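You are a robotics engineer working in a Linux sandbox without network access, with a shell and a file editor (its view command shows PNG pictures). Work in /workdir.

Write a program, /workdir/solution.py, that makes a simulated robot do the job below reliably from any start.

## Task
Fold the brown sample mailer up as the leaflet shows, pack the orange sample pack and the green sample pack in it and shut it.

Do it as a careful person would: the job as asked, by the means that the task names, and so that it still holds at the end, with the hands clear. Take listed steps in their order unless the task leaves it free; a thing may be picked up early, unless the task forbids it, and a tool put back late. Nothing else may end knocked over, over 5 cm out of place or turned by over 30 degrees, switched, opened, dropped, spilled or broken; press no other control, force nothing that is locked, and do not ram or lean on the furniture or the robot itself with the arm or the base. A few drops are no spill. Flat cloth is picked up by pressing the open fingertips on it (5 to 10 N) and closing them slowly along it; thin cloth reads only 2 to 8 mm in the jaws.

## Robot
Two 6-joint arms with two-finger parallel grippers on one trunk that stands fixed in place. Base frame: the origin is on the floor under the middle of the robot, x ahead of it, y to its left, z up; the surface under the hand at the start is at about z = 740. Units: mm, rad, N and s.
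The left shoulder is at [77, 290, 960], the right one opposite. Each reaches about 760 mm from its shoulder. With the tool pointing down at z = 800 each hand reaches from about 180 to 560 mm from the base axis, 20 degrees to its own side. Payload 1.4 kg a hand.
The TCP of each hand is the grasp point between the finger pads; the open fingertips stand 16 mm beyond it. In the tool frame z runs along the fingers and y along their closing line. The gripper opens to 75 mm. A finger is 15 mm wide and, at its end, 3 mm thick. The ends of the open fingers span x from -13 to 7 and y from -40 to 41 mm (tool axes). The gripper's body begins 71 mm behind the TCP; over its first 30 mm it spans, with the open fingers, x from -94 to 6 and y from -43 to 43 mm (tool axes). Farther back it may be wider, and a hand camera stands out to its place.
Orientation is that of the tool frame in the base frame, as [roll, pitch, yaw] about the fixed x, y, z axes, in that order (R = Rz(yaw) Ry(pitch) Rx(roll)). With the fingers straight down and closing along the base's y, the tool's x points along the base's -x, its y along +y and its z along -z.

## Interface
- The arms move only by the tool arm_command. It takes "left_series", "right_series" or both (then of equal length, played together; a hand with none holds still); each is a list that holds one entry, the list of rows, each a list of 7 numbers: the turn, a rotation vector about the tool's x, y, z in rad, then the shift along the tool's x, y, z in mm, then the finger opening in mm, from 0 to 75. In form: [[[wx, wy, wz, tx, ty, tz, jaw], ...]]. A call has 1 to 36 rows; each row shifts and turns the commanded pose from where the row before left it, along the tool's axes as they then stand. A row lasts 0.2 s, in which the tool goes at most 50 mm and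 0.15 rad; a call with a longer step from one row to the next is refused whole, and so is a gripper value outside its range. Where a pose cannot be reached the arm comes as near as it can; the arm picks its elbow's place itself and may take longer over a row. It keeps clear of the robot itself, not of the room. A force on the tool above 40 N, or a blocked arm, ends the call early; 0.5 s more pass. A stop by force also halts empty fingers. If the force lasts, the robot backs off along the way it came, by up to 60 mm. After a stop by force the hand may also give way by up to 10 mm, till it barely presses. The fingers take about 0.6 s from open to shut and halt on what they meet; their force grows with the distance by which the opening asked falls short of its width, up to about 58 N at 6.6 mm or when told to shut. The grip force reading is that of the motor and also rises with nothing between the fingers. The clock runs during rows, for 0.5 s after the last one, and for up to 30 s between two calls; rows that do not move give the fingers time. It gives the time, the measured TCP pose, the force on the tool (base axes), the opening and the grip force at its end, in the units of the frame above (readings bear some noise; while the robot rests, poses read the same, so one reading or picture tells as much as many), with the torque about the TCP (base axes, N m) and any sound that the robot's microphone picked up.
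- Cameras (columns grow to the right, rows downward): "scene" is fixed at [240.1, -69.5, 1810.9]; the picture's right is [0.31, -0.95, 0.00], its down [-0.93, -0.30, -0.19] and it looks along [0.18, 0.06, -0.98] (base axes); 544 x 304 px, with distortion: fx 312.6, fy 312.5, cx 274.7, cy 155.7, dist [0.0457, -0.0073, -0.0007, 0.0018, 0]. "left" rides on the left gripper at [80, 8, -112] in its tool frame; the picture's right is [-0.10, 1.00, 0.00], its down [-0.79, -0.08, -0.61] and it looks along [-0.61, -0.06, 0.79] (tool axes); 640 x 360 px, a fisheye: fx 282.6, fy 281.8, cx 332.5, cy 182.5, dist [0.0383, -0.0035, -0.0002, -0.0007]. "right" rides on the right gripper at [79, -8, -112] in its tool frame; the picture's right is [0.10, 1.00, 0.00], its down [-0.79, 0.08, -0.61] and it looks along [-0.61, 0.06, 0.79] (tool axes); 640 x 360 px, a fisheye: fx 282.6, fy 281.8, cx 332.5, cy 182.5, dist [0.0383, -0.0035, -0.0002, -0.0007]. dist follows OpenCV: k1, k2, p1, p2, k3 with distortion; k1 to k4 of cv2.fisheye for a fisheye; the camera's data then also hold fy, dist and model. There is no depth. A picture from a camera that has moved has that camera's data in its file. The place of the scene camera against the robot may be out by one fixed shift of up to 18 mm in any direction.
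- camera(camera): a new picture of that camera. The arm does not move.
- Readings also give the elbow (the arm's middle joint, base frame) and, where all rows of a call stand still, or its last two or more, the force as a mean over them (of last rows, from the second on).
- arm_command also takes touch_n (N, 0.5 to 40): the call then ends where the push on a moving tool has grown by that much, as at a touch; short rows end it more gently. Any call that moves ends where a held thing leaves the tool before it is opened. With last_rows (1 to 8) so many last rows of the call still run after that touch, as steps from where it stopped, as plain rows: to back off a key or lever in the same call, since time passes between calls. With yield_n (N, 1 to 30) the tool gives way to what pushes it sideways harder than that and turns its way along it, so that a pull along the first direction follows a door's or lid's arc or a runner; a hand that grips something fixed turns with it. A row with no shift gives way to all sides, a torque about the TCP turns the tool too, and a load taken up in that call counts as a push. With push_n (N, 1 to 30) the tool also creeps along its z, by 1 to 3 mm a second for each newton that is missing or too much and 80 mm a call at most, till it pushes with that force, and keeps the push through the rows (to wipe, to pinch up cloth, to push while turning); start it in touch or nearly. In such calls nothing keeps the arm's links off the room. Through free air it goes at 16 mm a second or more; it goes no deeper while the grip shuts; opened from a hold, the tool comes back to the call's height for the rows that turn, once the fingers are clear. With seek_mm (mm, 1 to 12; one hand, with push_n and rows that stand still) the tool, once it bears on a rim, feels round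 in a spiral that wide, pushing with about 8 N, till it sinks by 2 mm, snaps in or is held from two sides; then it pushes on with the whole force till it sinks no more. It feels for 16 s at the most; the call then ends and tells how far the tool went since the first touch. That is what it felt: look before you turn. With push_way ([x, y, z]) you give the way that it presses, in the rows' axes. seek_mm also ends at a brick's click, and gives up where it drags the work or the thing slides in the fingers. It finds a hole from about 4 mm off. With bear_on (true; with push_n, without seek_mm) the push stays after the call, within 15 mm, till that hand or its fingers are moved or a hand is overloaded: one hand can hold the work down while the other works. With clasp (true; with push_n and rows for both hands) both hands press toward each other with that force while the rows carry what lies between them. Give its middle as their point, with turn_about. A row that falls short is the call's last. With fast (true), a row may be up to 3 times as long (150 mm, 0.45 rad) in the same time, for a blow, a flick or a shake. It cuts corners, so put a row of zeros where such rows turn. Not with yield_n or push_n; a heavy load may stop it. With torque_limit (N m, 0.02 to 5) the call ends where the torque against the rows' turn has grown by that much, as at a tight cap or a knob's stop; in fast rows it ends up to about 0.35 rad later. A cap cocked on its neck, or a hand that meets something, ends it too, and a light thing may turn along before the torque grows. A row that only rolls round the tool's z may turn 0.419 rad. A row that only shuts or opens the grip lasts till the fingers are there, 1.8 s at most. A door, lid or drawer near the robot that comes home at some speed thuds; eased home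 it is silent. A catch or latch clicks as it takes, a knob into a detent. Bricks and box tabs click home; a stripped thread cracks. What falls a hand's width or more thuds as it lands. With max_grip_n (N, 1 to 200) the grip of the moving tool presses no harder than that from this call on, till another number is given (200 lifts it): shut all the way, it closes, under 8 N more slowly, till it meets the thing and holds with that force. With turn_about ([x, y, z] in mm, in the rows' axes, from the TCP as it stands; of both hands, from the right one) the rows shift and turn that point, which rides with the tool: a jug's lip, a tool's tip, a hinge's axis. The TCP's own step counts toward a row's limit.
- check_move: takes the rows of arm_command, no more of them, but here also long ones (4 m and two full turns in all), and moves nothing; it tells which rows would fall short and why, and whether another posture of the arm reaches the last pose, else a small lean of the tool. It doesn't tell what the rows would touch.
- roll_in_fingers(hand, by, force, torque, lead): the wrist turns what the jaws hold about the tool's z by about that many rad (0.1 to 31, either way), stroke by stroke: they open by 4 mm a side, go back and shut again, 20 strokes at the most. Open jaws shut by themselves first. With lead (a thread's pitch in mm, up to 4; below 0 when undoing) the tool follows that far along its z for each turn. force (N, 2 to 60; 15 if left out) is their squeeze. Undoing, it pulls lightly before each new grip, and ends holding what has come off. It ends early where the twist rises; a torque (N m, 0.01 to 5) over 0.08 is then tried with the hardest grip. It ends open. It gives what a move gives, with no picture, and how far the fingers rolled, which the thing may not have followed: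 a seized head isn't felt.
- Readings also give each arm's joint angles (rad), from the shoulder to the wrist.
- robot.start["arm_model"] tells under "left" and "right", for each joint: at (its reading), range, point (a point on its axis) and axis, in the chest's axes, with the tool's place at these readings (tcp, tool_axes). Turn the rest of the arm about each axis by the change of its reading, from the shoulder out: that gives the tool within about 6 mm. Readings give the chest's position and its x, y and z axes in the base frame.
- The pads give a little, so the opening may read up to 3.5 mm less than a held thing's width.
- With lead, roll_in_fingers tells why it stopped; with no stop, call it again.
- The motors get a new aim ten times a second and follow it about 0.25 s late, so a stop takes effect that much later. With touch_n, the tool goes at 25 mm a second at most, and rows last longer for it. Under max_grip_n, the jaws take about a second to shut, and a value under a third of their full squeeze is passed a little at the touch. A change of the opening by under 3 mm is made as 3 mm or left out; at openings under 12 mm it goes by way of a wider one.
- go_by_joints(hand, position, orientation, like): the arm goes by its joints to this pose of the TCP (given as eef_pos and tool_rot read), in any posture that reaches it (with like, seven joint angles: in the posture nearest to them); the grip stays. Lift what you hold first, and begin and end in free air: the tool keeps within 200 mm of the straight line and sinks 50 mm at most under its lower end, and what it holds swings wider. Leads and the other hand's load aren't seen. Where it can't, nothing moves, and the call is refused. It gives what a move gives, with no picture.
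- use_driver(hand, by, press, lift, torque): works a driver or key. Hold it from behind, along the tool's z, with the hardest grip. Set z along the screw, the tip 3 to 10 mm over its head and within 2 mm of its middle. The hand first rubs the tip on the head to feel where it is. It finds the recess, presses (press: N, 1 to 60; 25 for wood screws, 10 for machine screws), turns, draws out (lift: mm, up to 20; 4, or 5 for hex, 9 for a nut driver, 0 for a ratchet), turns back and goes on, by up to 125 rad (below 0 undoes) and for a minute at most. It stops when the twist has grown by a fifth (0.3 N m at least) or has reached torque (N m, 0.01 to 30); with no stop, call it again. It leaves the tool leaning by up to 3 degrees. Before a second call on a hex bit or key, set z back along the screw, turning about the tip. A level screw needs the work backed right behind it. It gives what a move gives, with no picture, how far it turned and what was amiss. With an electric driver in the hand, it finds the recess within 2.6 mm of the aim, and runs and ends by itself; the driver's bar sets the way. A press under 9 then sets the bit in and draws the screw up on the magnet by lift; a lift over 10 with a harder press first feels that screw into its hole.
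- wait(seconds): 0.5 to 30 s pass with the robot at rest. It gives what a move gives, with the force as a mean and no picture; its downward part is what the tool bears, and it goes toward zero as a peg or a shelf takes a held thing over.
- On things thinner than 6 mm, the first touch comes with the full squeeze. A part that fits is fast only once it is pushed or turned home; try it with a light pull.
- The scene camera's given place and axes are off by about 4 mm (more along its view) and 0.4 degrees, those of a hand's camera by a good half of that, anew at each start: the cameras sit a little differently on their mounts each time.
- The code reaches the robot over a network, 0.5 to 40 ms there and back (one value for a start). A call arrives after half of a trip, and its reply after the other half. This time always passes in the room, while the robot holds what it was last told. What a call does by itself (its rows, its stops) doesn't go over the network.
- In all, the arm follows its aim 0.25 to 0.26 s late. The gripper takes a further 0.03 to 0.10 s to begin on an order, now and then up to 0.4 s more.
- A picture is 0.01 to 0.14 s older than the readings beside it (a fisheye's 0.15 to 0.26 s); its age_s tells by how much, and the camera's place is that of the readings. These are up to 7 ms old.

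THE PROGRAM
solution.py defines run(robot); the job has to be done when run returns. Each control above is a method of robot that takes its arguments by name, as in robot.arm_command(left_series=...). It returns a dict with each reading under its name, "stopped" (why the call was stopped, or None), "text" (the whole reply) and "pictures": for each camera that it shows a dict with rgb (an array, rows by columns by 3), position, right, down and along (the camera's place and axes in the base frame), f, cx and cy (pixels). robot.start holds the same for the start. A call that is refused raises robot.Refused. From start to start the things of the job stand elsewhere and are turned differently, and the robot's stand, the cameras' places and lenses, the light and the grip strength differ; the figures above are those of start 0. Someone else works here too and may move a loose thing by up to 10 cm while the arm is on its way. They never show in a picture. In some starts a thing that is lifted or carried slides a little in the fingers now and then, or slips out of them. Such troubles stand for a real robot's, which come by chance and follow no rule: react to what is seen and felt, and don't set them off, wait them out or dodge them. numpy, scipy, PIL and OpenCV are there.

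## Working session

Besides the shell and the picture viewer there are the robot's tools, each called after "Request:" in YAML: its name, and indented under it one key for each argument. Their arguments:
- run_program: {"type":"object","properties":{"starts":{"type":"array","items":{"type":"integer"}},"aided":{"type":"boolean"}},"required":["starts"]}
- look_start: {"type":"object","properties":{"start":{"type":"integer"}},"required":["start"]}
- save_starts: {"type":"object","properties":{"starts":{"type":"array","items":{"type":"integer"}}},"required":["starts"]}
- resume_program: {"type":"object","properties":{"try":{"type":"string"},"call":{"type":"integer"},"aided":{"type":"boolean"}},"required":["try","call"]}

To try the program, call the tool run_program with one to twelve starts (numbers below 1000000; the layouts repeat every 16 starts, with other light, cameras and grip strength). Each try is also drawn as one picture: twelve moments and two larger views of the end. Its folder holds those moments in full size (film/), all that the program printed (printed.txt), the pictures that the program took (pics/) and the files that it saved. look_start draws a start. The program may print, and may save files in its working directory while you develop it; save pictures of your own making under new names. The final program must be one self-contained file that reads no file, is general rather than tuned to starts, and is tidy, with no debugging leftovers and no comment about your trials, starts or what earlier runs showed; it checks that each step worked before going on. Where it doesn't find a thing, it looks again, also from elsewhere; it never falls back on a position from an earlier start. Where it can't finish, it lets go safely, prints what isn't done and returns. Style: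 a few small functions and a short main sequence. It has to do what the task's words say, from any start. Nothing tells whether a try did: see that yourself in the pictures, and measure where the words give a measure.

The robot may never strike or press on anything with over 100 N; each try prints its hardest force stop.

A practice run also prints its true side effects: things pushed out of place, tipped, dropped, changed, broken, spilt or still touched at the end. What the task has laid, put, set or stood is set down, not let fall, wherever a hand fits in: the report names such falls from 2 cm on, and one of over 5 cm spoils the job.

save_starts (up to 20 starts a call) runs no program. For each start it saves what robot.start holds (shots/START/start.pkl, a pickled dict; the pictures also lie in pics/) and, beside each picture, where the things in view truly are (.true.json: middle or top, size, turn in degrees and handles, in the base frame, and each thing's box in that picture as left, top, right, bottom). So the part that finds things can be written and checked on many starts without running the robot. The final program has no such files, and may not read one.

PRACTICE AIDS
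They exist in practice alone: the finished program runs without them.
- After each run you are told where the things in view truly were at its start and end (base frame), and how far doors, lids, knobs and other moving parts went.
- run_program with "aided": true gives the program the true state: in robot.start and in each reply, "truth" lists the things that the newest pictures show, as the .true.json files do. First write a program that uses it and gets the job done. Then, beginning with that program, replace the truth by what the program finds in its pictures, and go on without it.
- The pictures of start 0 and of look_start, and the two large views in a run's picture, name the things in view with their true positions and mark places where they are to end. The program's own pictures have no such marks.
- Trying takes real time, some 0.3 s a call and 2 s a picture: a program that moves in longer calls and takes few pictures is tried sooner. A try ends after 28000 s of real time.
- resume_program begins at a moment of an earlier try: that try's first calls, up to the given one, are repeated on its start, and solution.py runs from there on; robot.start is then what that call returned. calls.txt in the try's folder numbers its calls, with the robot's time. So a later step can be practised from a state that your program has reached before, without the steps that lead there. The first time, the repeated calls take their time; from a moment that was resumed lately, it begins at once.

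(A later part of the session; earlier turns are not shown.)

Request:
run_program:
  starts: [0]
  aided: true

```text
start 0: the program ran to its end; ended at 16 s after 19 calls; force stops 0; side effects: none; picture: runs/002_start0/film.png
truly, at the start (base frame, mm): brown sample mailer middle [307.0, -7.0, 741.0], turned -90.0 degrees; orange sample pack middle [333.0, 301.0, 749.0], turned -58.0 degrees; brown sample mailer inside top [311.0, -7.0, 743.0], turned -90.0 degrees; green sample pack middle [406.0, -346.0, 749.0], turned 161.0 degrees; brown sample mailer left outer wall middle [306.0, 123.0, 741.0], turned to 0.0 degrees (shut 90.0, open 0.0); brown sample mailer left wall top middle [306.0, 158.0, 741.0], turned to 0.0 degrees (shut 90.0, open 0.0); brown sample mailer right wall top middle [308.0, -172.0, 741.0], turned to 0.0 degrees (shut 90.0, open 0.0); brown sample mailer right inner wall middle [308.0, -206.0, 741.0], turned to 0.0 degrees (shut 90.0, open 0.0); brown sample mailer right outer wall middle [308.0, -137.0, 741.0], turned to 0.0 degrees (shut 90.0, open 0.0); brown sample mailer left inner wall middle [306.0, 192.0, 741.0], turned to 0.0 degrees (shut 90.0, open 0.0); brown sample mailer right back ear middle [400.0, -129.0, 741.0], turned to 0.0 degrees (shut 90.0, open 0.0); brown sample mailer left back ear middle [398.0, 116.0, 741.0], turned to 0.0 degrees (shut 90.0, open 0.0); brown sample mailer left front ear middle [215.0, 115.0, 741.0], turned to -0.0 degrees (shut 90.0, open 0.0); brown sample mailer right front ear middle [216.0, -130.0, 741.0], turned to -0.0 degrees (shut 90.0, open 0.0); brown sample mailer right lid wing middle [493.0, -116.0, 741.0], turned to 0.0 degrees (shut 90.0, open 0.0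); brown sample mailer back wall middle [400.0, -6.0, 741.0], turned to -0.0 degrees (shut 90.0, open 0.0)
truly, at the end (base frame, mm): brown sample mailer middle [307.0, -7.0, 741.0], turned -90.0 degrees; orange sample pack middle [333.0, 301.0, 749.0], turned -58.0 degrees; brown sample mailer inside top [311.0, -7.0, 743.0], turned -90.0 degrees; green sample pack middle [406.0, -346.0, 749.0], turned 161.0 degrees; brown sample mailer left inner wall middle [306.0, 192.0, 741.0], turned to 0.0 degrees (shut 90.0, open 0.0); brown sample mailer left wall top middle [306.0, 158.0, 741.0], turned to 0.0 degrees (shut 90.0, open 0.0); brown sample mailer right inner wall middle [308.0, -206.0, 741.0], turned to 0.0 degrees (shut 90.0, open 0.0); brown sample mailer left outer wall middle [306.0, 123.0, 741.0], turned to 0.0 degrees (shut 90.0, open 0.0); brown sample mailer left front ear middle [215.0, 115.0, 741.0], turned to -0.0 degrees (shut 90.0, open 0.0); brown sample mailer left back ear middle [398.0, 116.0, 741.0], turned to 0.0 degrees (shut 90.0, open 0.0); brown sample mailer right wall top middle [308.0, -172.0, 741.0], turned to 0.0 degrees (shut 90.0, open 0.0); brown sample mailer right outer wall middle [308.0, -137.0, 741.0], turned to 0.0 degrees (shut 90.0, open 0.0); brown sample mailer left lid wing middle [492.0, 105.0, 741.0], turned to 0.0 degrees (shut 90.0, open 0.0); brown sample mailer right back ear middle [400.0, -129.0, 741.0], turned to 0.0 degrees (shut 90.0, open 0.0)
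truly, parts that move: brown sample mailer left outer wall turns from 90 (shut) to 0 (open) degrees: 0 at the start, 0 to 0 on the way, 0 at the end; brown sample mailer left wall top turns from 90 (shut) to 0 (open) degrees: 0 at the start, 0 to 0 on the way, 0 at the end; brown sample mailer right wall top turns from 90 (shut) to 0 (open) degrees: 0 at the start, 0 to 0 on the way, 0 at the end; brown sample mailer right inner wall turns from 90 (shut) to 0 (open) degrees: 0 at the start, 0 to 0 on the way, 0 at the end; brown sample mailer right outer wall turns from 90 (shut) to 0 (open) degrees: 0 at the start, 0 to 0 on the way, 0 at the end; brown sample mailer left inner wall turns from 90 (shut) to 0 (open) degrees: 0 at the start, 0 to 0 on the way, 0 at the end; brown sample mailer right back ear turns from 90 (shut) to 0 (open) degrees: 0 at the start, 0 to 0 on the way, 0 at the end; brown sample mailer left back ear turns from 90 (shut) to 0 (open) degrees: 0 at the start, 0 to 0 on the way, 0 at the end
brown sample mailer left wall top', 'centre': [306.0, 158.0, 741.0], 'moves': 'turns', 'axis': [1.0, 0.01, 0.0], 'pivot': [306.0, 154.0, 741.0], 'now': 0.0, 'shut_open': [90.0, 0.0]}
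{'name': 'brown sample mailer right outer wall', 'centre': [308.0, -137.0, 741.0], 'moves': 'turns', 'axis': [-1.0, -0.01, 0.0], 'pivot': [308.0, -105.0, 741.0], 'now': 0.0, 'shut_open': [90.0, 0.0]}
{'name': 'brown sample mailer left outer wall', 'centre': [306.0, 123.0, 741.0], 'moves': 'turns', 'axis': [1.0, 0.01, 0.0], 'pivot': [307.0, 91.0, 741.0], 'now': 0.0, 'shut_open': [90.0, 0.0]}
{'name': 'brown sample mailer right front ear', 'centre': [216.0, -130.0, 741.0], 'handles': [[220.0, -152.0, 741.0]], 'moves': 'turns', 'axis': [-1.0, -0.01, 0.0], 'pivot': [214.0, -102.0, 741.0], 'now': -0.0, 'shut_open': [90.0, 0.0]}
{'name': 'brown sample mailer right back ear', 'centre': [400.0, -129.0, 741.0], 'handles': [[396.0, -151.0, 741.0]], 'moves': 'turns', 'axis': [-1.0, -0.01, 0.0], 'pivot': [401.0, -101.0, 741.0], 'now': 0.0, 'shut_open': [90.0, 0.0]}
{'name': 'brown sample mailer left front ear', 'centre': [215.0, 115.0, 741.0], 'handles': [[219.0, 137.0, 741.0]], 'moves': 'turns', 'axis': [1.0, 0.01, 0.0], 'pivot': [213.0, 88.0, 741.0], 'now': -0.0, 'shut_open': [90.0, 0.0]}
{'name': 'brown sample mailer left back ear', 'centre': [398.0, 116.0, 741.0], 'handles': [[394.0, 138.0, 741.0]], 'moves': 'turns', 'axis': [1.0, 0.01, 0.0], 'pivot': [400.0, 89.0, 741.0], 'now': 0.0, 'shut_open': [90.0, 0.0]}
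{'name': 'brown sample mailer right lid wing', 'centre': [493.0, -116.0, 741.0], 'handles': [[506.0, -139.0, 741.0]], 'moves': 'turns', 'axis': [-1.0, -0.01, 0.0], 'pivot': [490.0, -93.0, 741.0], 'now': 0.0, 'shut_open': [90.0, 0.0]}
{'name': 'brown sample mailer left lid wing', 'centre': [492.0, 105.0, 741.0], 'handles': [[505.0, 127.0, 741.0]], 'moves': 'turns', 'axis': [1.0, 0.01, 0.0], 'pivot': [489.0, 81.0, 741.0], 'now': 0.0, 'shut_open': [90.0, 0.0]}
[480, -30, 900] [458.5, -84.4, 920.0] [3.124, 0.023, -3.13] None
[380, -10, 950] [451.5, -86.8, 915.0] [3.136, -0.009, -3.133] None
[250, -10, 850] [381.4, -93.4, 769.0] [-3.126, -0.105, -3.129] None
[560, -40, 950] [606.3, -115.4, 1007.5] [3.11, 0.7, 3.119] None
[640, -40, 930] [611.8, -117.1, 1005.3] [3.122, 0.696, 3.126] None
[680, -40, 980] [620.4, -118.2, 1065.6] [3.114, 0.86, 3.122] None
[700, -110, 960] [642.5, -192.4, 1049.6] [-3.133, 0.909, 3.126] None
[690, 20, 960] [642.2, -77.6, 1064.3] [3.107, 0.984, 3.133] None
```

```bash
cd /workdir; ls -R runs/002_start0 | head -70; cut -c1-400 runs/002_start0/printed.txt | grep -v "^{'name" ; cat runs/002_start0/calls.txt | cut -c1-300
```

```text
runs/002_start0:
calls.txt
film
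film.png
pics
printed.txt
solution.py

runs/002_start0/film:
00_0s.png
01_0s.png
02_2s.png
03_2s.png
04_2s.png
05_9s.png
06_9s.png
07_16s.png
08_16s.png
09_16s.png
10_16s.png
11_16s.png

runs/002_start0/pics:
000_left.json
000_left.png
000_right.json
000_right.png
000_scene.json
000_scene.png
002_scene.json
002_scene.png
004_right.json
004_right.png
006_right.json
006_right.png
008_right.json
008_right.png
011_right.json
011_right.png
013_right.json
013_right.png
015_right.json
015_right.png
017_right.json
017_right.png
019_right.json
019_right.png
['Refused', 'start']
dict_keys(['stopped', 'text', 'time', 'left_eef_pos', 'left_tool_rot', 'left_wrist_force', 'left_ft_torque', 'left_finger_gap', 'left_grasp_force', 'left_joint angles', 'left_elbow', 'right_eef_pos', 'right_tool_rot', 'right_wrist_force', 'right_ft_torque', 'right_finger_gap', 'right_grasp_force', 'right_joint angles', 'right_elbow', 'chest position', 'chest axes', 'truth', 'pictures', 'arm_model'
time: 2.0
left_eef_pos: [302.6, 401.3, 997.4]
left_tool_rot: [3.133, 0.012, -3.115]
left_wrist_force: [-3.3, -0.3, -2.5]
left_ft_torque: [-0.01, 0.0, 0.04]
left_finger_gap: 75.0
left_grasp_force: 0.0
left_joint angles: [-0.342, 0.11, 0.0, 1.637, 1.379, 1.576, -0.316]
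left_elbow: [106.0, 316.0, 1221.8]
right_eef_pos: [302.4, -397.6, 998.4]
right_tool_rot: [-3.136, 0.011, 3.122]
right_wrist_force: [-3.0, 1.2, -1.9]
right_ft_torque: [0.03, -0.04, -0.04]
right_finger_gap: 75.0
right_grasp_force: 0.2
right_joint angles: [-0.33, 0.108, 0.0, 1.637, 1.386, 1.573, -0.311]
right_elbow: [105.9, -316.2, 1222.1]
left joints allow a turn about the tool's z of: [1.745, -2.443]
right joints allow a turn about the tool's z of: [2.443, -1.745]
chest position: [-0.1, 0.1, 960.0]
chest axes: [[1.0, 0.0, 0.0], [0.0, 1.0, 0.0], [0.0, 0.0, 1.0]]
dict_keys(['stopped', 'text', 'time', 'left_eef_pos', 'left_tool_rot', 'left_wrist_force', 'left_ft_torque', 'left_finger_gap', 'left_grasp_force', 'left_joint angles', 'left_elbow', 'right_eef_pos', 'right_tool_rot', 'right_wrist_force', 'right_ft_torque', 'right_finger_gap', 'right_grasp_force', 'right_joint angles', 'right_elbow', "left joints allow a turn about the tool's z of", "right joints 
taken dict_keys(['stopped', 'text', 'taken', 'truth', 'pictures'])
[480, -30, 900] [458.5, -84.4, 920.0] [3.124, 0.023, -3.13] None
[380, -10, 950] [451.5, -86.8, 915.0] [3.136, -0.009, -3.133] None
[250, -10, 850] [381.4, -93.4, 769.0] [-3.126, -0.105, -3.129] None
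[560, -40, 950] [606.3, -115.4, 1007.5] [3.11, 0.7, 3.119] None
[640, -40, 930] [611.8, -117.1, 1005.3] [3.122, 0.696, 3.126] None
[680, -40, 980] [620.4, -118.2, 1065.6] [3.114, 0.86, 3.122] None
[700, -110, 960] [642.5, -192.4, 1049.6] [-3.133, 0.909, 3.126] None
[690, 20, 960] [642.2, -77.6, 1064.3] [3.107, 0.984, 3.133] None
1 2.0 s arm_command
2 2.0 s camera
3 4.5 s arm_command
4 4.5 s camera
5 5.2 s arm_command
6 5.2 s camera
7 6.8 s arm_command
8 6.8 s camera
9 9.1 s arm_command
10 9.1 s camera
11 9.8 s arm_command
12 9.9 s camera
13 10.8 s arm_command
14 10.8 s camera
15 11.7 s arm_command
16 11.7 s camera
17 13.1 s arm_command
18 13.1 s camera
19 16.3 s arm_command
```

View /workdir/runs/002_start0/film.png

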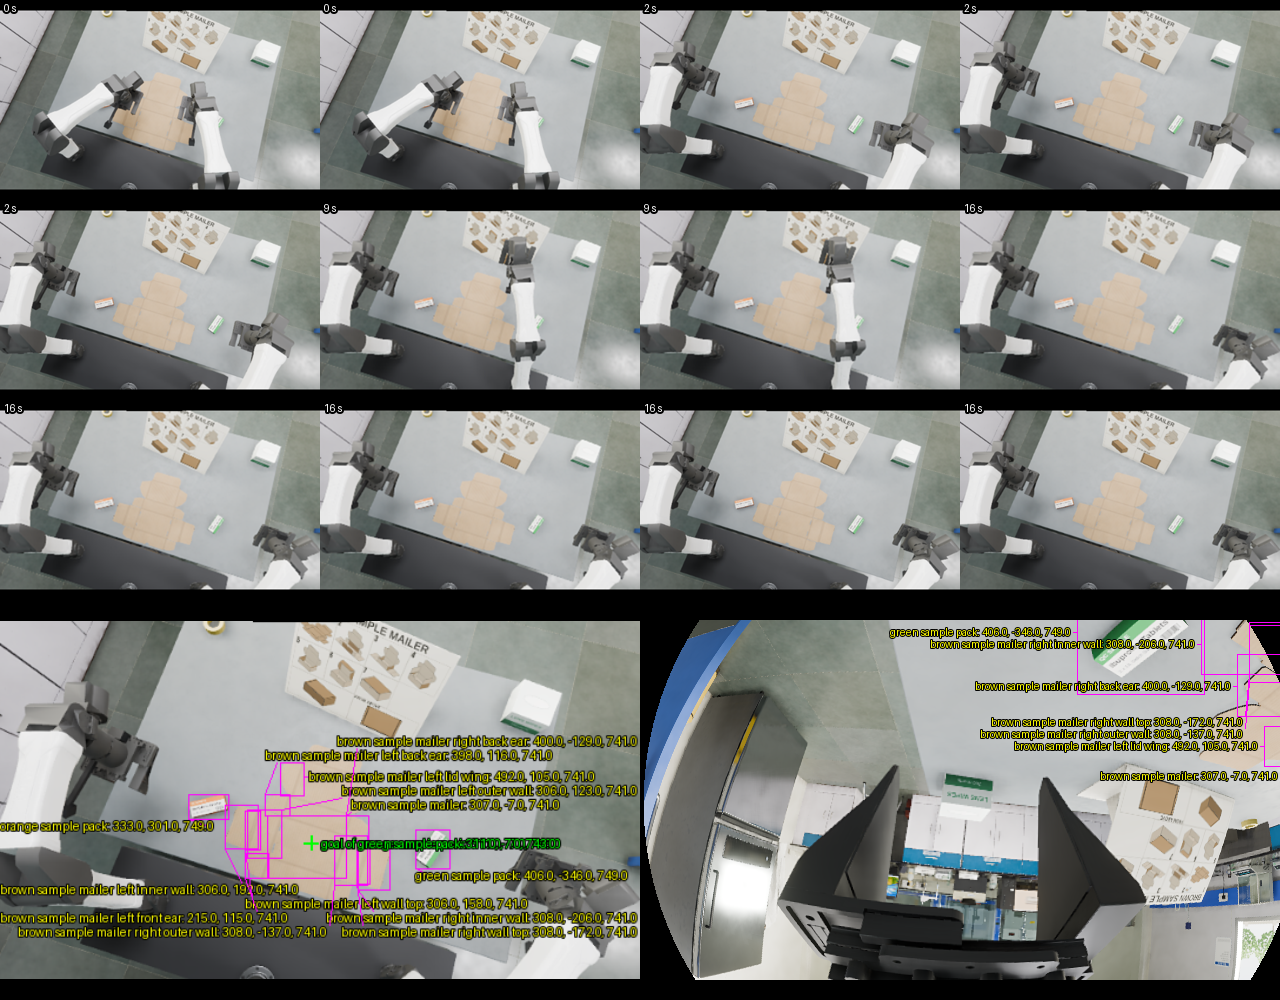

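```bash
cd /workdir; cat > dev/mont.py <<'EOF'
import sys,cv2,numpy as np
# usage: mont.py out cols scale [rot] files...
out,cols,sc=sys.argv[1],int(sys.argv[2]),float(sys.argv[3]); fs=sys.argv[4:]
ims=[]
for f in fs:
    im=cv2.imread(f)
    if 'left' in f or 'right' in f: im=im[::-1,::-1].copy()
    im=cv2.resize(im,(int(640*sc),int(360*sc)),interpolation=cv2.INTER_CUBIC if sc>=1 else cv2.INTER_AREA)
    cv2.putText(im,f.split('/')[-1][:-4],(3,14),0,0.5,(0,0,255),1)
    ims.append(im)
while len(ims)%cols: ims.append(np.zeros_like(ims[0]))
cv2.imwrite(out,np.vstack([np.hstack(ims[i:i+cols]) for i in range(0,len(ims),cols)]))
EOF
python3 dev/mont.py v/a.png 2 1.3 runs/002_start0/pics/00[2468]_*.png runs/002_start0/pics/01[15]_*.png
```

```text
(no output)
```

View /workdir/v/a.png

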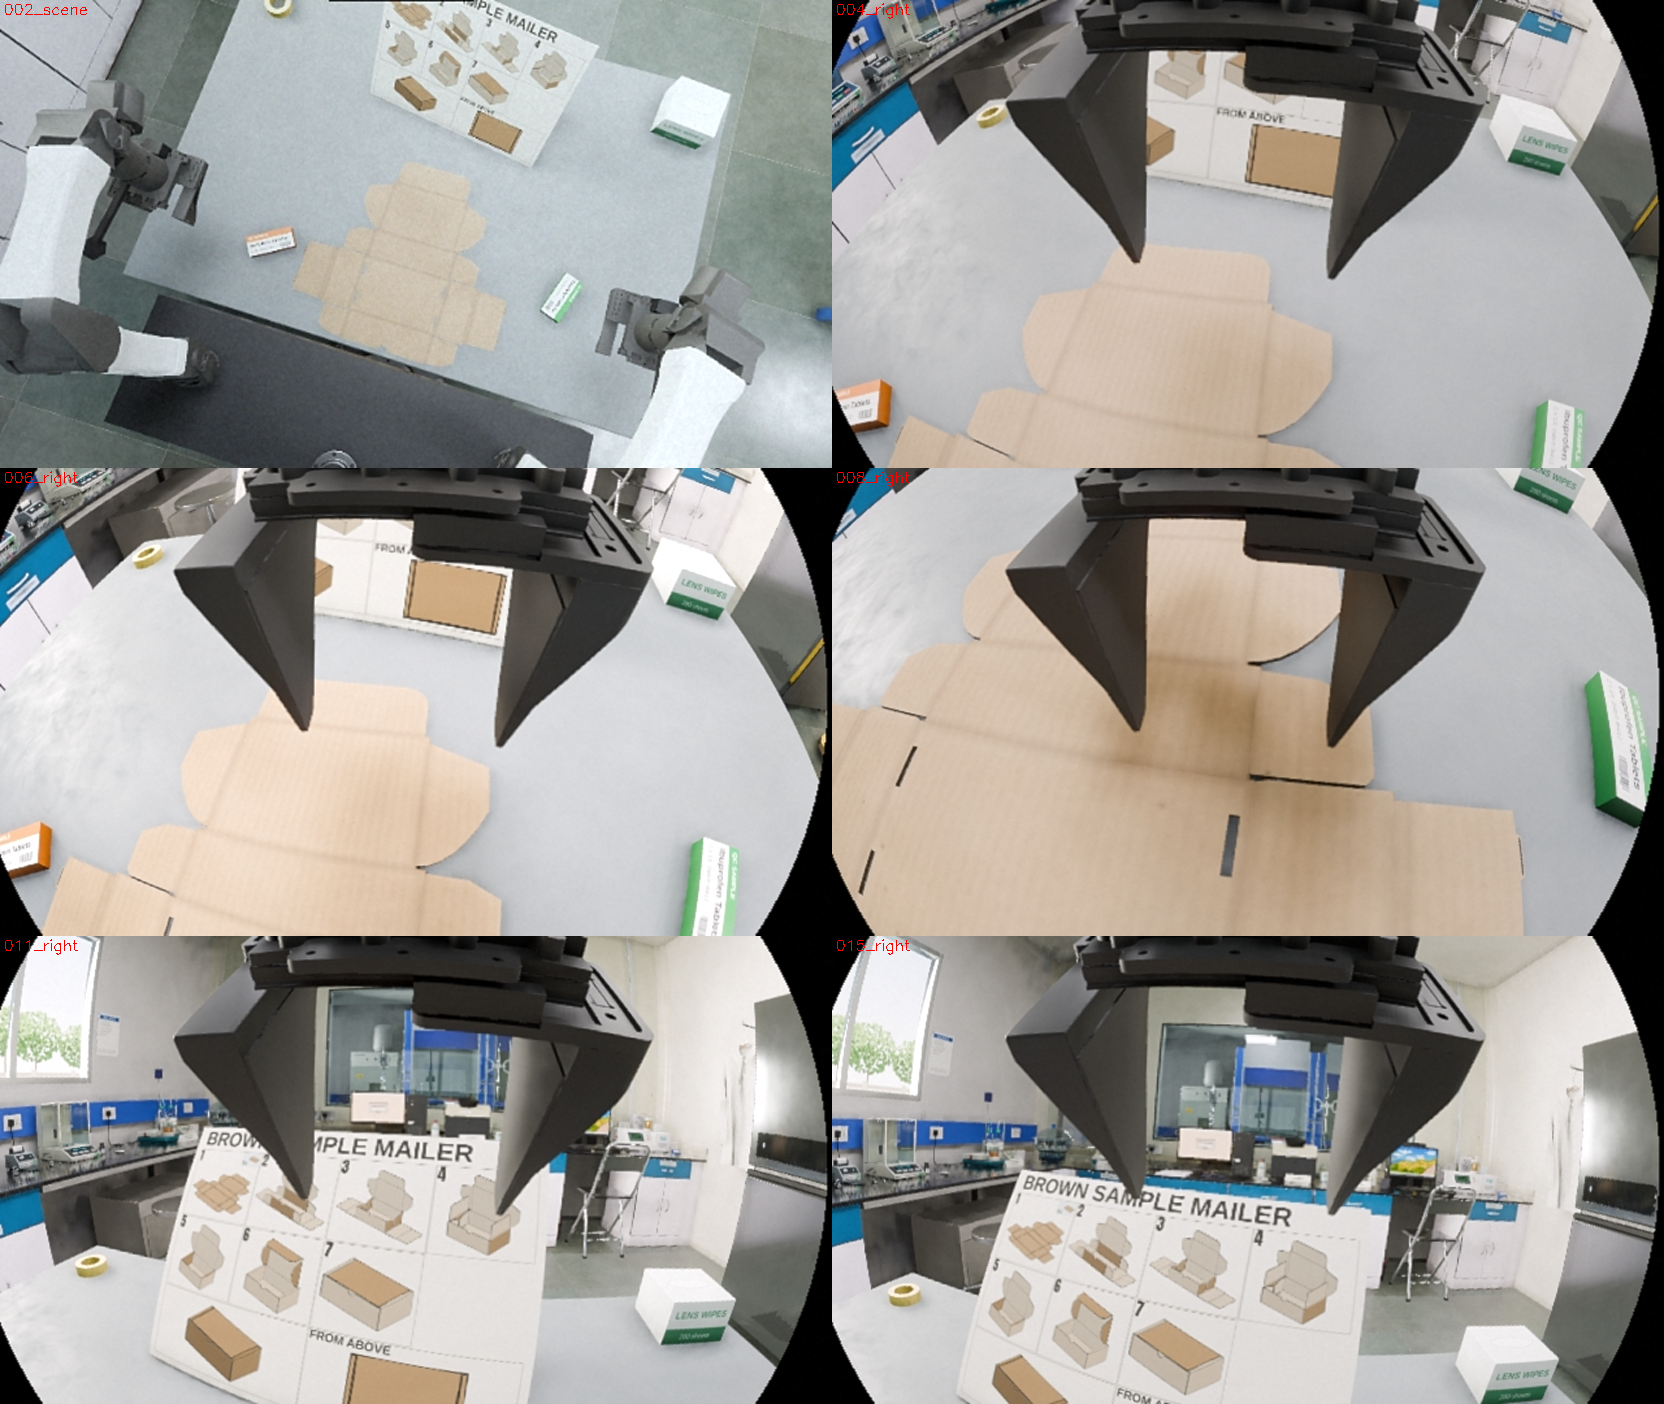

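```bash
cd /workdir; pip list 2>/dev/null; which gcc g++ cc clang; python3 -c "
import pickle,numpy as np
np.set_printoptions(precision=3,suppress=True,linewidth=150)
from scipy.spatial.transform import Rotation as Rot
for i in [0,1,9]:
  s=pickle.load(open(f'shots/{i}/start.pkl','rb'))
  for h in ['left','right']:
    m=s['arm_model'][h]
    P=np.array(m['point']);A=np.array(m['axis']);t=np.array(m['tcp']);R=np.array(m['tool_axes']).T
    q=np.array([0,0,0,np.pi/2,0,np.pi/2,0])
    for k in range(7):
      if k==2: continue
      r=Rot.from_rotvec(A[k]*(q[k]-m['at'][k])).as_matrix()
      c=P[k].copy()
      P[k+1:]=(P[k+1:]-c)@r.T+c;A[k+1:]=A[k+1:]@r.T;t=r@(t-c)+c;R=r@R
    print(i,h,s[h+'_eef_pos'],s[h+'_tool_rot'])
    if i<2: print(np.hstack([P,A]),t,'\n',R)
"

```

```text
0 left [310.3, 124.3, 953.1] [-3.13, 0.003, 3.131]
[[ 60.    300.    -40.9     0.      0.     -1.   ]
 [ 79.997 300.004   0.      0.      1.      0.   ]
 [ 79.997 300.004   0.      0.      0.      0.   ]
 [ 79.975 299.974 263.965   0.      1.     -0.   ]
 [325.041 299.948 323.963   0.      1.     -0.   ]
 [399.081 300.004 363.411   0.     -0.      1.   ]
 [434.347 299.991 323.987  -1.      0.      0.   ]] [565.315 300.021 279.983] 
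 [[-0.  0.  1.]
 [ 0.  1. -0.]
 [-1.  0. -0.]]
0 right [352.7, -177.6, 952.7] [3.131, 0.004, -3.135]
[[  60.    -300.     -40.9      0.       0.       1.   ]
 [  79.992 -299.967    0.      -0.       1.       0.   ]
 [  79.992 -299.967    0.       0.       0.       0.   ]
 [  79.992 -299.991  263.999   -0.       1.      -0.   ]
 [ 324.975 -299.997  323.962   -0.       1.      -0.   ]
 [ 398.934 -300.057  363.526    0.       0.      -1.   ]
 [ 434.279 -300.028  323.985    1.       0.       0.   ]] [ 565.243 -299.939  279.965] 
 [[ 0. -0.  1.]
 [ 0.  1.  0.]
 [-1.  0.  0.]]
1 left [342.5, 196.8, 953.7] [-3.133, 0.005, 3.133]
[[ 60.    300.    -40.9     0.      0.     -1.   ]
 [ 80.02  299.979  -0.      0.      1.      0.   ]
 [ 80.02  299.979  -0.      0.      0.      0.   ]
 [ 79.966 299.946 264.022   0.      1.     -0.   ]
 [324.944 299.936 324.003   0.      1.      0.   ]
 [398.944 300.016 363.553  -0.      0.      1.   ]
 [434.249 300.029 324.063  -1.      0.     -0.   ]] [565.228 299.981 280.093] 
 [[ 0.  0.  1.]
 [ 0.  1. -0.]
 [-1. -0.  0.]]
1 right [288.0, -415.6, 973.8] [-3.138, -0.012, 3.133]
[[  60.    -300.     -40.9      0.       0.       1.   ]
 [  79.946 -299.965   -0.       0.       1.       0.   ]
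 [  79.946 -299.965   -0.       0.       0.       0.   ]
 [  80.04  -299.97   263.987    0.       1.       0.   ]
 [ 324.967 -299.972  323.99     0.       1.       0.   ]
 [ 398.989 -300.013  363.559    0.      -0.      -1.   ]
 [ 434.273 -300.037  323.989    1.      -0.      -0.   ]] [ 565.304 -299.987  280.04 ] 
 [[ 0.  0.  1.]
 [-0.  1. -0.]
 [-1. -0. -0.]]
9 left [261.1, 464.6, 1022.3] [3.135, 0.0, -3.131]
9 right [328.8, -522.3, 953.3] [-3.132, 0.002, 3.131]which: no gcc in (/usr/local/sbin:/usr/local/bin:/usr/sbin:/usr/bin:/sbin:/bin)
which: no g++ in (/usr/local/sbin:/usr/local/bin:/usr/sbin:/usr/bin:/sbin:/bin)
which: no cc in (/usr/local/sbin:/usr/local/bin:/usr/sbin:/usr/bin:/sbin:/bin)
which: no clang in (/usr/local/sbin:/usr/local/bin:/usr/sbin:/usr/bin:/sbin:/bin)
```

```bash
cd /workdir; python3 -c "
import json,numpy as np,collections
np.set_printoptions(precision=1,suppress=True,linewidth=150)
D=collections.defaultdict(list)
for i in range(16):
  T={}
  ns=[]
  for c in ['scene','left','right']:
    th=json.load(open(f'shots/{i}/pics/000_{c}.true.json'))['things']; ns.append(len(th))
    for t in th: T[t['name']]=t
  m=T['brown sample mailer']; c=np.array(m['centre'])
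  a=np.array(T['brown sample mailer left inner wall']['handles'][0])-T['brown sample mailer right inner wall']['handles'][0] if 'brown sample mailer left inner wall' in T and 'brown sample mailer right inner wall' in T else None
  yaw=np.radians(m['yaw']+90) if a is None else np.arctan2(-a[0],a[1])
  R=np.array([[np.cos(yaw),-np.sin(yaw),0],[np.sin(yaw),np.cos(yaw),0],[0,0,1]])
  print(i,ns,end='; ')
  for n,t in T.items():
    if 'pivot' in t: D[n].append(np.r_[(np.array(t['centre'])-c)@R,(np.array(t['pivot'])-c)@R,np.array(t['axis'])@R,(np.array(t.get('handles',[c])[0])-c)@R,t['shut_open'],t['now']])
print()
for n,v in sorted(D.items()): print(n[20:].ljust(18),len(v),np.mean(v,0),np.std(v,0).max().round(1))
"; python3 -c "import scipy,cv2,numpy,PIL;print(scipy.__version__,cv2.__version__,numpy.__version__)"; python3 -c "import matplotlib"
```

```text
0 [16, 16, 16]; 1 [16, 16, 16]; 2 [16, 16, 16]; 3 [16, 16, 16]; 4 [16, 16, 16]; 5 [16, 16, 16]; 6 [16, 16, 16]; 7 [16, 16, 16]; 8 [16, 16, 16]; 9 [7, 7, 7]; 10 [16, 16, 16]; 11 [16, 16, 16]; 12 [16, 16, 16]; 13 [8, 8, 8]; 14 [16, 16, 16]; 15 [16, 16, 16]; 
back wall          13 [93.2 -0.2  0.  61.5 -0.2  0.  -0.  -1.   0.   0.   0.   0.  90.   0.   0. ] 0.5
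front wall         13 [-92.8  -0.    0.  -61.5  -0.1   0.    0.    1.    0.    0.    0.    0.   90.    0.    0. ] 0.5
left back ear      12 [ 91.9 122.3   0.   93.9  94.7   0.    1.   -0.    0.   87.9 144.3   0.   90.    0.    0. ] 0.6
left front ear     16 [-91.6 122.5   0.  -93.7  94.9   0.    1.   -0.    0.  -87.7 144.5   0.   90.    0.    0. ] 0.7
left inner wall    13 [  0.2 198.9   0.    0.1 168.    0.    1.   -0.    0.    0.2 222.4   0.   90.    0.    0. ] 0.6
left lid wing      7 [185.5 110.1   0.  183.   86.5   0.    1.   -0.    0.  198.7 132.5   0.   90.    0.    0. ] 0.8
left outer wall    14 [  0.1 129.9   0.    0.1  98.3   0.    1.   -0.    0.    0.    0.    0.   90.    0.    0. ] 0.5
left wall top      14 [  0.1 164.9   0.    0.1 161.    0.    1.   -0.    0.    0.    0.    0.   90.    0.    0. ] 0.6
lid                6 [184.5  -0.5   0.  124.8  -0.4   0.    0.   -1.    0.    0.    0.    0.   90.    0.    0. ] 0.8
right back ear     11 [  91.6 -122.4    0.    93.7  -94.9    0.    -1.    -0.     0.    87.6 -144.5    0.    90.     0.     0. ] 0.5
right front ear    12 [ -92.1 -122.4    0.   -93.8  -94.8    0.    -1.     0.     0.   -87.9 -144.5    0.    90.     0.     0. ] 0.4
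right inner wall   12 [  -0.1 -199.1    0.    -0.1 -168.     0.    -1.     0.     0.    -0.  -222.4    0.    90.     0.     0. ] 0.7
right lid wing     5 [ 185.2 -110.5    0.   182.8  -86.8    0.    -1.     0.     0.   198.4 -133.     0.    90.     0.     0. ] 0.8
right outer wall   14 [  -0.  -130.1    0.    -0.1  -98.3    0.    -1.     0.     0.     0.     0.     0.    90.     0.     0. ] 0.5
right wall top     12 [  -0.  -165.     0.    -0.1 -161.3    0.    -1.    -0.     0.     0.     0.     0.    90.     0.     0. ] 0.5
tuck flap          1 [272.3  -0.1   0.  244.1   0.6   0.    0.   -1.    0.  292.5   0.6   0.   90.    0.    0. ] 0.0
1.16.1 4.12.0 2.3.5Traceback (most recent call last):
  File "<string>", line 1, in <module>
    import matplotlib
ModuleNotFoundError: No module named 'matplotlib'
```

```bash
cd /workdir; cat > dev/kin.py <<'EOF'
import numpy as np, cv2, pickle, json, time
from scipy.spatial.transform import Rotation as Rot
np.set_printoptions(precision=2,suppress=True,linewidth=170)
def rpy(v): return Rot.from_euler('xyz', v).as_matrix()
def rv(v): return Rot.from_rotvec(v).as_matrix()
def logR(R): return Rot.from_matrix(R).as_rotvec()
DOWN = np.diag([-1.,1,-1])
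def rx(a): c,s=np.cos(a),np.sin(a); return np.array([[1,0,0],[0,c,-s],[0,s,c]])
def ry(a): c,s=np.cos(a),np.sin(a); return np.array([[c,0,s],[0,1,0],[-s,0,c]])
def rz(a): c,s=np.cos(a),np.sin(a); return np.array([[c,-s,0],[s,c,0],[0,0,1]])
def Rz(a): return rz(np.radians(a))
def Ry(a): return ry(np.radians(a))
def Rx(a): return rx(np.radians(a))
SIDE={'left':1,'right':-1}
LO=np.array([-2.583,-1.536,0.035,-1.536,0.035,-2.059]); HI=np.array([3.019,2.059,3.054,1.536,3.107,2.059])
FL=np.array([[0,0,1.],[0,1,0],[-1,0,0]])
def q6(q7): return np.delete(np.array(q7,float),2)
def fk(h,q,full=False):
    s=SIDE[h]; P=[];A=[]
    p=np.array([60,300.*s,960]); P.append(p); A.append(np.array([0,0,-s*1.]))
    R=rz(-s*q[0]); p=p+R@[20,0,0]; P.append(p); A.append(R[:,1])
    R=R@ry(q[1]); p=p+R@[0,0,264]; P.append(p); A.append(R[:,1])
    R=R@ry(q[2]-np.pi/2); p=p+R@[245,0,60]; P.append(p); A.append(R[:,1])
    R=R@ry(q[3]); p=p+R@[74,0,0]; P.append(p); A.append(s*R[:,2])
    R=R@rz(s*(q[4]-np.pi/2)); P.append(p); A.append(-s*R[:,0])
    R=R@rx(-s*q[5]); p=p+R@[166.3,0,-44]
    if full: return p,R@FL,np.array(P),np.array(A)
    return p,R@FL
def ik(h,p,R):
    s=SIDE[h]
    w=np.asarray(p)-166.3*R[:,2]-44*R[:,0]-[60,300*s,960]
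    az=np.arctan2(w[1],w[0]); M=rz(-az)@R@FL.T
    psi=np.arcsin(np.clip(M[1,0],-1,1)); phi=np.arctan2(-M[2,0],M[0,0])
    N=rz(-psi)@ry(-phi)@M; roll=np.arctan2(N[2,1],N[1,1])
    r=np.hypot(w[0],w[1])-20-74*np.cos(phi); z=w[2]+74*np.sin(phi)
    d=np.hypot(r,z); a,b=264.,np.hypot(245,60)
    dd=min(d,a+b-1e-6)
    q2=np.arctan2(r,z)-np.arccos(np.clip((a*a+dd*dd-b*b)/(2*a*dd),-1,1))
    q3=np.arccos(np.clip((dd*dd-a*a-b*b)/(2*a*b),-1,1))+np.arctan2(60,245)
    q=np.array([-s*az,q2,q3,phi-q2-q3+np.pi/2,np.pi/2+s*psi,-s*roll])
    margin=min((q-LO).min(),(HI-q).min(),(a+b-d)/100)
    return q,margin
EOF
cat > dev/bot.py <<'EOF'
class Bot:
    def __init__(s, robot):
        s.r=robot; s.last=robot.start; s.log=[]
        s.cmd={h:[np.array(s.last[h+'_eef_pos'],float), rpy(s.last[h+'_tool_rot']), s.last[h+'_finger_gap']] for h in ('left','right')}
    def move(s, goals, step=40, still=0, **kw):
        n=1
        for h,(p,R,j) in goals.items():
            p0,R0,_=s.cmd[h]
            n=max(n,int(np.ceil(np.linalg.norm(np.array(p)-p0)/step)),int(np.ceil(Rot.from_matrix(R0.T@R).magnitude()/0.13)))
        args={}
        for h,(p,R,j) in goals.items():
            p0,R0,_=s.cmd[h]; w=Rot.from_matrix(R0.T@R).as_rotvec()/n; d=(np.array(p)-p0)/n
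            rows=[];Rc=R0
            for i in range(n):
                rows.append([*map(float,w),*map(float,Rc.T@d),float(j)]); Rc=Rc@rv(w)
                q,m=ik(h,p0+d*(i+1),Rc)
                if m<0.02: print('LIMIT',h,i,n,q,m)
            rows+=[[0.]*6+[float(j)]]*still
            args[h+'_series']=[rows]; s.cmd[h]=[np.array(p,float),R,j]
        s.last=s.r.arm_command(**args,**kw)
        if s.last['stopped']: print('STOPPED',s.last['stopped'])
        return s.last
    def err(s,h):
        p,R,_=s.cmd[h]
        return np.r_[np.array(s.last[h+'_eef_pos'])-p, np.degrees(logR(rpy(s.last[h+'_tool_rot'])@R.T))]
    def snap(s,cam):
        r=s.r.camera(camera=cam)
        s.log.append(dict(cam=cam,pic=r['pictures'][cam],truth=r.get('truth'),st={k:v for k,v in s.last.items() if k not in('pictures','text')},cmd={h:list(v) for h,v in s.cmd.items()}))
        return r
    def save(s,n='log.pkl'): pickle.dump(s.log,open(n,'wb'))
EOF
python3 - <<'EOF'
exec(open('dev/kin.py').read())
for i in [0,1,9]:
  s=pickle.load(open(f'shots/{i}/start.pkl','rb'))
  for h in SIDE:
    q=q6(s['arm_model'][h]['at']); p,R=fk(h,q); print(p-s[h+'_eef_pos'],logR(R.T@rpy(s[h+'_tool_rot'])),ik(h,p,R)[0]-q)
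for p,R in [([400,-60,900],DOWN),([330,-30,950],Ry(20)@DOWN),([250,-10,900],Ry(25)@DOWN),([680,-80,900],Ry(-45)@DOWN),([720,-120,920],Ry(-50)@DOWN),([700,-20,920],Ry(-50)@DOWN),([700,-200,900],Ry(-45)@DOWN),([350,-60,950],Rx(80)@DOWN),([350,-60,950],Rz(90)@Ry(-90)@DOWN)]:
  print(p,ik('right',p,R))
EOF
```

```text
[-0.23  0.09 -0.08] [ 0.  0. -0.] [ 0. -0.  0. -0.  0. -0.]
[ 0.02 -0.05  0.1 ] [-0. -0.  0.] [ 0. -0.  0.  0.  0.  0.]
[-0.05  0.21  0.06] [-0.  0. -0.] [-0.  0. -0.  0.  0. -0.]
[0.1  0.16 0.14] [ 0.  0. -0.] [ 0.  0.  0. -0.  0.  0.]
[-0.28  0.1   0.2 ] [-0. -0.  0.] [ 0.  0. -0.  0.  0.  0.]
[ 0.18  0.01 -0.13] [-0. -0. -0.] [-0. -0.  0. -0.  0. -0.]
[400, -60, 900] (array([0.56, 0.75, 1.1 , 1.28, 1.57, 0.56]), np.float64(0.25296952476032475))
[330, -30, 950] (array([0.63, 0.91, 0.74, 1.78, 1.37, 0.6 ]), np.float64(-0.24018450197534968))
[250, -10, 900] (array([0.77, 0.72, 1.31, 1.43, 1.27, 0.72]), np.float64(0.10373068817822473))
[680, -80, 900] (array([0.39, 1.3 , 0.24, 0.86, 1.84, 0.28]), np.float64(-0.10423236741749065))
[720, -120, 920] (array([0.31, 1.29, 0.24, 0.77, 1.81, 0.2 ]), np.float64(-0.18631967497471236))
[700, -20, 920] (array([0.48, 1.3 , 0.24, 0.79, 1.93, 0.32]), np.float64(-0.4004411880868599))
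[700, -200, 900] (array([0.18, 1.15, 0.54, 0.68, 1.7 , 0.13]), np.float64(0.05677651459502272))
[350, -60, 950] (array([ 0.22,  0.35,  2.27, -0.38,  0.28,  0.92]), np.float64(0.24836222499492258))
[350, -60, 950] (array([ 0.25,  0.3 ,  2.55, -1.28,  0.25, -0.  ]), np.float64(0.2138693786814622))
```

```bash
cd /workdir; cat dev/kin.py dev/bot.py > solution.py; cat >> solution.py <<'EOF'
def run(robot):
    b=Bot(robot)
    r=b.move({'left':([300,400,960],DOWN,75),'right':([300,-300,960],DOWN,75)})
    for h in ('right','left'):
      s=SIDE[h]
      L=[([400,s*60,900],DOWN),([330,s*60,900],Rz(-s*20)@Ry(10)@DOWN),([250,s*10,900],Ry(25)@DOWN),([180,s*10,880],Ry(25)@DOWN),([200,s*110,830],Ry(25)@DOWN),([270,s*190,830],Ry(25)@DOWN),([310,s*190,900],Rz(-s*80)@Ry(10)@DOWN),([480,s*130,860],Rz(-s*60)@Ry(0)@DOWN),([540,s*80,830],Rz(-s*30)@Ry(-20)@DOWN)]
      if h=='right': L+=[([660,-130,880],Ry(-40)@DOWN),([660,-130,920],Ry(-45)@DOWN),([680,-200,920],Ry(-45)@DOWN),([500,-300,960],Ry(-20)@DOWN)]
      for p,R in L:
        r=b.move({h:(p,R,75)},still=2); print(p, b.err(h), r[h+'_wrist_force'])
        b.snap(h)
      r=b.move({h:([300,s*350,960],DOWN,75)})
    b.snap('scene')
    for i in range(8):
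        r=b.move({'left':([300,350,960-i],DOWN,75)},still=1); print(i,b.err('left'), r['left_wrist_force'])
    for i in range(8):
        r=b.move({'left':([300,350,953+i],DOWN,75)},still=1); print(i,b.err('left'), r['left_wrist_force'])
    # look at the other gripper
    for Rl,j in [(DOWN,0),(Rz(-45)@DOWN,0),(Rz(-90)@DOWN,0),(Rz(-90)@DOWN,75),(Rz(60)@DOWN,75),(Rz(60)@DOWN,0)]:
        r=b.move({'left':([330,110,850],Rl,j),'right':([330,-30,900],Rz(90)@Ry(-55)@DOWN,75)},still=3)
        b.snap('right'); b.snap('left')
    b.save()
EOF
```

```text
(no output)
```

Request:
run_program:
  starts: [0]
  aided: true

```text
start 0: the program ran to its end; ended at 80 s after 82 calls; force stops 0; side effects: none; picture: runs/003_start0/film.png
truly, at the start (base frame, mm): brown sample mailer middle [307.0, -7.0, 741.0], turned -90.0 degrees; orange sample pack middle [333.0, 301.0, 749.0], turned -58.0 degrees; brown sample mailer inside top [311.0, -7.0, 743.0], turned -90.0 degrees; green sample pack middle [406.0, -346.0, 749.0], turned 161.0 degrees; brown sample mailer left outer wall middle [306.0, 123.0, 741.0], turned to 0.0 degrees (shut 90.0, open 0.0); brown sample mailer left wall top middle [306.0, 158.0, 741.0], turned to 0.0 degrees (shut 90.0, open 0.0); brown sample mailer right wall top middle [308.0, -172.0, 741.0], turned to 0.0 degrees (shut 90.0, open 0.0); brown sample mailer right inner wall middle [308.0, -206.0, 741.0], turned to 0.0 degrees (shut 90.0, open 0.0); brown sample mailer right outer wall middle [308.0, -137.0, 741.0], turned to 0.0 degrees (shut 90.0, open 0.0); brown sample mailer left inner wall middle [306.0, 192.0, 741.0], turned to 0.0 degrees (shut 90.0, open 0.0); brown sample mailer right back ear middle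 [400.0, -129.0, 741.0], turned to 0.0 degrees (shut 90.0, open 0.0); brown sample mailer left back ear middle [398.0, 116.0, 741.0], turned to 0.0 degrees (shut 90.0, open 0.0); brown sample mailer left front ear middle [215.0, 115.0, 741.0], turned to -0.0 degrees (shut 90.0, open 0.0); brown sample mailer right front ear middle [216.0, -130.0, 741.0], turned to -0.0 degrees (shut 90.0, open 0.0); brown sample mailer right lid wing middle [493.0, -116.0, 741.0], turned to 0.0 degrees (shut 90.0, open 0.0); brown sample mailer back wall middle [400.0, -6.0, 741.0], turned to -0.0 degrees (shut 90.0, open 0.0)
truly, at the end (base frame, mm): brown sample mailer middle [307.0, -7.0, 741.0], turned -90.0 degrees; orange sample pack middle [333.0, 301.0, 749.0], turned -58.0 degrees; brown sample mailer inside top [311.0, -7.0, 743.0], turned -90.0 degrees; green sample pack middle [406.0, -346.0, 749.0], turned 161.0 degrees; brown sample mailer left outer wall middle [306.0, 123.0, 741.0], turned to 0.0 degrees (shut 90.0, open 0.0); brown sample mailer left wall top middle [306.0, 158.0, 741.0], turned to 0.0 degrees (shut 90.0, open 0.0); brown sample mailer left back ear middle [398.0, 116.0, 741.0], turned to 0.0 degrees (shut 90.0, open 0.0); brown sample mailer left inner wall middle [306.0, 192.0, 741.0], turned to 0.0 degrees (shut 90.0, open 0.0); brown sample mailer left front ear middle [215.0, 115.0, 741.0], turned to -0.0 degrees (shut 90.0, open 0.0); brown sample mailer back wall middle [400.0, -6.0, 741.0], turned to -0.0 degrees (shut 90.0, open 0.0); brown sample mailer front wall middle [214.0, -7.0, 741.0], turned to 0.0 degrees (shut 90.0, open 0.0); brown sample mailer right outer wall middle [308.0, -137.0, 741.0], turned to 0.0 degrees (shut 90.0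, open 0.0); brown sample mailer left lid wing middle [492.0, 105.0, 741.0], turned to 0.0 degrees (shut 90.0, open 0.0); brown sample mailer right back ear middle [400.0, -129.0, 741.0], turned to 0.0 degrees (shut 90.0, open 0.0); brown sample mailer right wall top middle [308.0, -172.0, 741.0], turned to 0.0 degrees (shut 90.0, open 0.0); brown sample mailer right front ear middle [216.0, -130.0, 741.0], turned to -0.0 degrees (shut 90.0, open 0.0)
truly, parts that move: brown sample mailer left outer wall turns from 90 (shut) to 0 (open) degrees: 0 at the start, 0 to 0 on the way, 0 at the end; brown sample mailer left wall top turns from 90 (shut) to 0 (open) degrees: 0 at the start, 0 to 0 on the way, 0 at the end; brown sample mailer right wall top turns from 90 (shut) to 0 (open) degrees: 0 at the start, 0 to 0 on the way, 0 at the end; brown sample mailer right inner wall turns from 90 (shut) to 0 (open) degrees: 0 at the start, 0 to 0 on the way, 0 at the end; brown sample mailer right outer wall turns from 90 (shut) to 0 (open) degrees: 0 at the start, 0 to 0 on the way, 0 at the end; brown sample mailer left inner wall turns from 90 (shut) to 0 (open) degrees: 0 at the start, 0 to 0 on the way, 0 at the end; brown sample mailer right back ear turns from 90 (shut) to 0 (open) degrees: 0 at the start, 0 to 0 on the way, 0 at the end; brown sample mailer left back ear turns from 90 (shut) to 0 (open) degrees: 0 at the start, 0 to 0 on the way, 0 at the end
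400, -60, 900] [ 2.4   4.2   1.6   0.61 -0.11  0.38] [-6.2, -3.5, -0.6]
[330, -60, 900] [ 2.5   1.1  -2.9  -0.56 -0.54 -0.36] [5.4, 3.5, 0.5]
[250, -10, 900] [-0.1  -1.5  -1.7   0.02 -0.48  0.6 ] [-0.3, -0.1, 1.3]
[180, -10, 880] [-1.9  -1.   -2.9  -0.55 -0.02  0.63] [2.8, 3.2, -0.1]
[200, -110, 830] [-2.8   1.8   0.   -0.18  0.9  -0.63] [1.1, 2.4, -2.0]
[270, -190, 830] [-0.1   3.   -0.1   0.45 -0.31 -0.58] [-2.8, -1.0, 1.3]
[310, -190, 900] [-1.6   1.2  -0.4   0.05  0.77 -0.52] [3.1, 2.4, 0.4]
[480, -130, 860] [ 1.9  -1.5   2.2  -0.26 -0.68  0.71] [-6.3, -3.9, -1.5]
[540, -80, 830] [-0.6  -2.2   2.3  -0.37  0.45  0.54] [1.4, 0.7, 1.7]
[660, -130, 880] [ 1.6  -1.4   0.2   0.07  0.12  0.72] [-0.5, 0.2, 1.8]
[660, -130, 920] [ 0.6  -1.3  -8.    0.15  1.23  0.24] [-1.5, -1.0, -1.8]
[680, -200, 920] [-1.3  -1.3  -7.5  -0.22  1.23 -0.6 ] [-1.9, 0.0, -2.2]
[500, -300, 960] [ 0.7  -1.3   0.4  -0.57 -0.28 -0.53] [5.9, 0.3, 0.1]
[400, 60, 900] [-3.8   2.3  -0.9  -0.61 -0.11 -0.49] [-5.9, 4.4, -1.3]
[330, 60, 900] [-0.5   1.1  -2.3   0.3  -0.44  0.64] [4.6, -3.4, 0.7]
[250, 10, 900] [ 1.6   2.5  -3.4  -0.09 -0.76 -0.74] [-2.4, 2.3, 0.6]
[180, 10, 880] [ 1.    4.3  -4.9   0.71 -0.02 -0.82] [3.2, -2.8, -0.8]
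[200, 110, 830] [-2.5  -2.2  -0.7   0.34  0.73  0.56] [3.5, -1.6, -2.2]
[270, 190, 830] [-0.7  -2.1  -4.   -0.29 -0.48  0.63] [-3.3, 0.6, 1.6]
[310, 190, 900] [-2.1   0.4  -1.    0.12  0.74  0.91] [3.2, -2.4, 0.2]
[480, 130, 860] [ 2.2  -1.4   1.5   0.16 -0.74 -0.71] [-7.3, 2.8, 0.3]
[540, 80, 830] [-4.3   1.2  -5.3   0.51  0.7  -0.54] [0.1, -0.6, 0.0]
0 [ 0.4  -5.2   0.5  -0.49 -0.29  0.66] [2.7, 0.4, 0.8]
1 [-0.4  -5.1   0.5  -0.49 -0.17  0.66] [2.4, -0.1, 0.8]
2 [-1.9  -4.9   0.2  -0.61  0.11  0.72] [1.6, 0.3, 0.6]
3 [-2.6  -4.    0.6  -0.61  0.28  0.72] [2.7, -0.1, 0.1]
4 [-2.2  -3.6   1.3  -0.61  0.17  0.72] [-1.2, -0.7, 0.2]
5 [-0.9  -3.    1.3  -0.49  0.11  0.66] [-0.2, -1.3, 0.7]
6 [-1.4  -3.    1.   -0.49  0.11  0.66] [1.0, -1.2, 0.9]
7 [-2.1  -2.3   0.6  -0.61  0.23  0.67] [-0.1, -0.2, -0.3]
0 [-2.   -2.3   0.6  -0.61  0.23  0.67] [-0.1, -1.0, 0.5]
1 [-1.5  -2.    0.   -0.49  0.11  0.61] [-1.9, -0.4, -2.3]
2 [-1.5  -2.   -0.7  -0.49  0.11  0.61] [-1.4, -1.0, -1.0]
3 [-1.   -1.8  -1.1  -0.49 -0.    0.61] [-1.1, -1.4, -1.5]
4 [ 1.   -2.   -0.6  -0.43 -0.4   0.61] [-3.1, -0.8, -1.4]
5 [ 1.3  -1.5  -0.6  -0.43 -0.4   0.61] [-1.9, -0.9, -1.3]
6 [ 1.8  -2.2  -1.   -0.43 -0.46  0.49] [-4.0, 0.5, -2.0]
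7 [ 1.6  -2.   -1.2  -0.43 -0.4   0.61] [-3.3, -1.4, -1.3]
```

```bash
cd /workdir; ls runs/003_start0/pics/*.png | xargs -n1 basename | tr '\n' ' '; P=runs/003_start0/pics; python3 - <<'EOF'
import pickle,cv2,numpy as np
L=pickle.load(open('runs/003_start0/log.pkl','rb'))
a=[cv2.resize(L[i]['pic']['rgb'][::-1,::-1,::-1][60:360,60:480],None,fx=2,fy=2,interpolation=cv2.INTER_CUBIC) for i in (9,10,11)]
cv2.imwrite('v/a.png',np.hstack(a[1:]))
EOF
```

```text
000_left.png 000_right.png 000_scene.png 003_right.png 006_right.png 008_right.png 010_right.png 012_right.png 015_right.png 017_right.png 020_right.png 022_right.png 024_right.png 026_right.png 029_right.png 031_right.png 035_left.png 037_left.png 040_left.png 042_left.png 044_left.png 046_left.png 049_left.png 051_left.png 053_left.png 056_scene.png 077_right.png 078_left.png 080_right.png 081_left.png 084_right.png 085_left.png 087_right.png 088_left.png 091_right.png 092_left.png 094_right.png 095_left.png 
```

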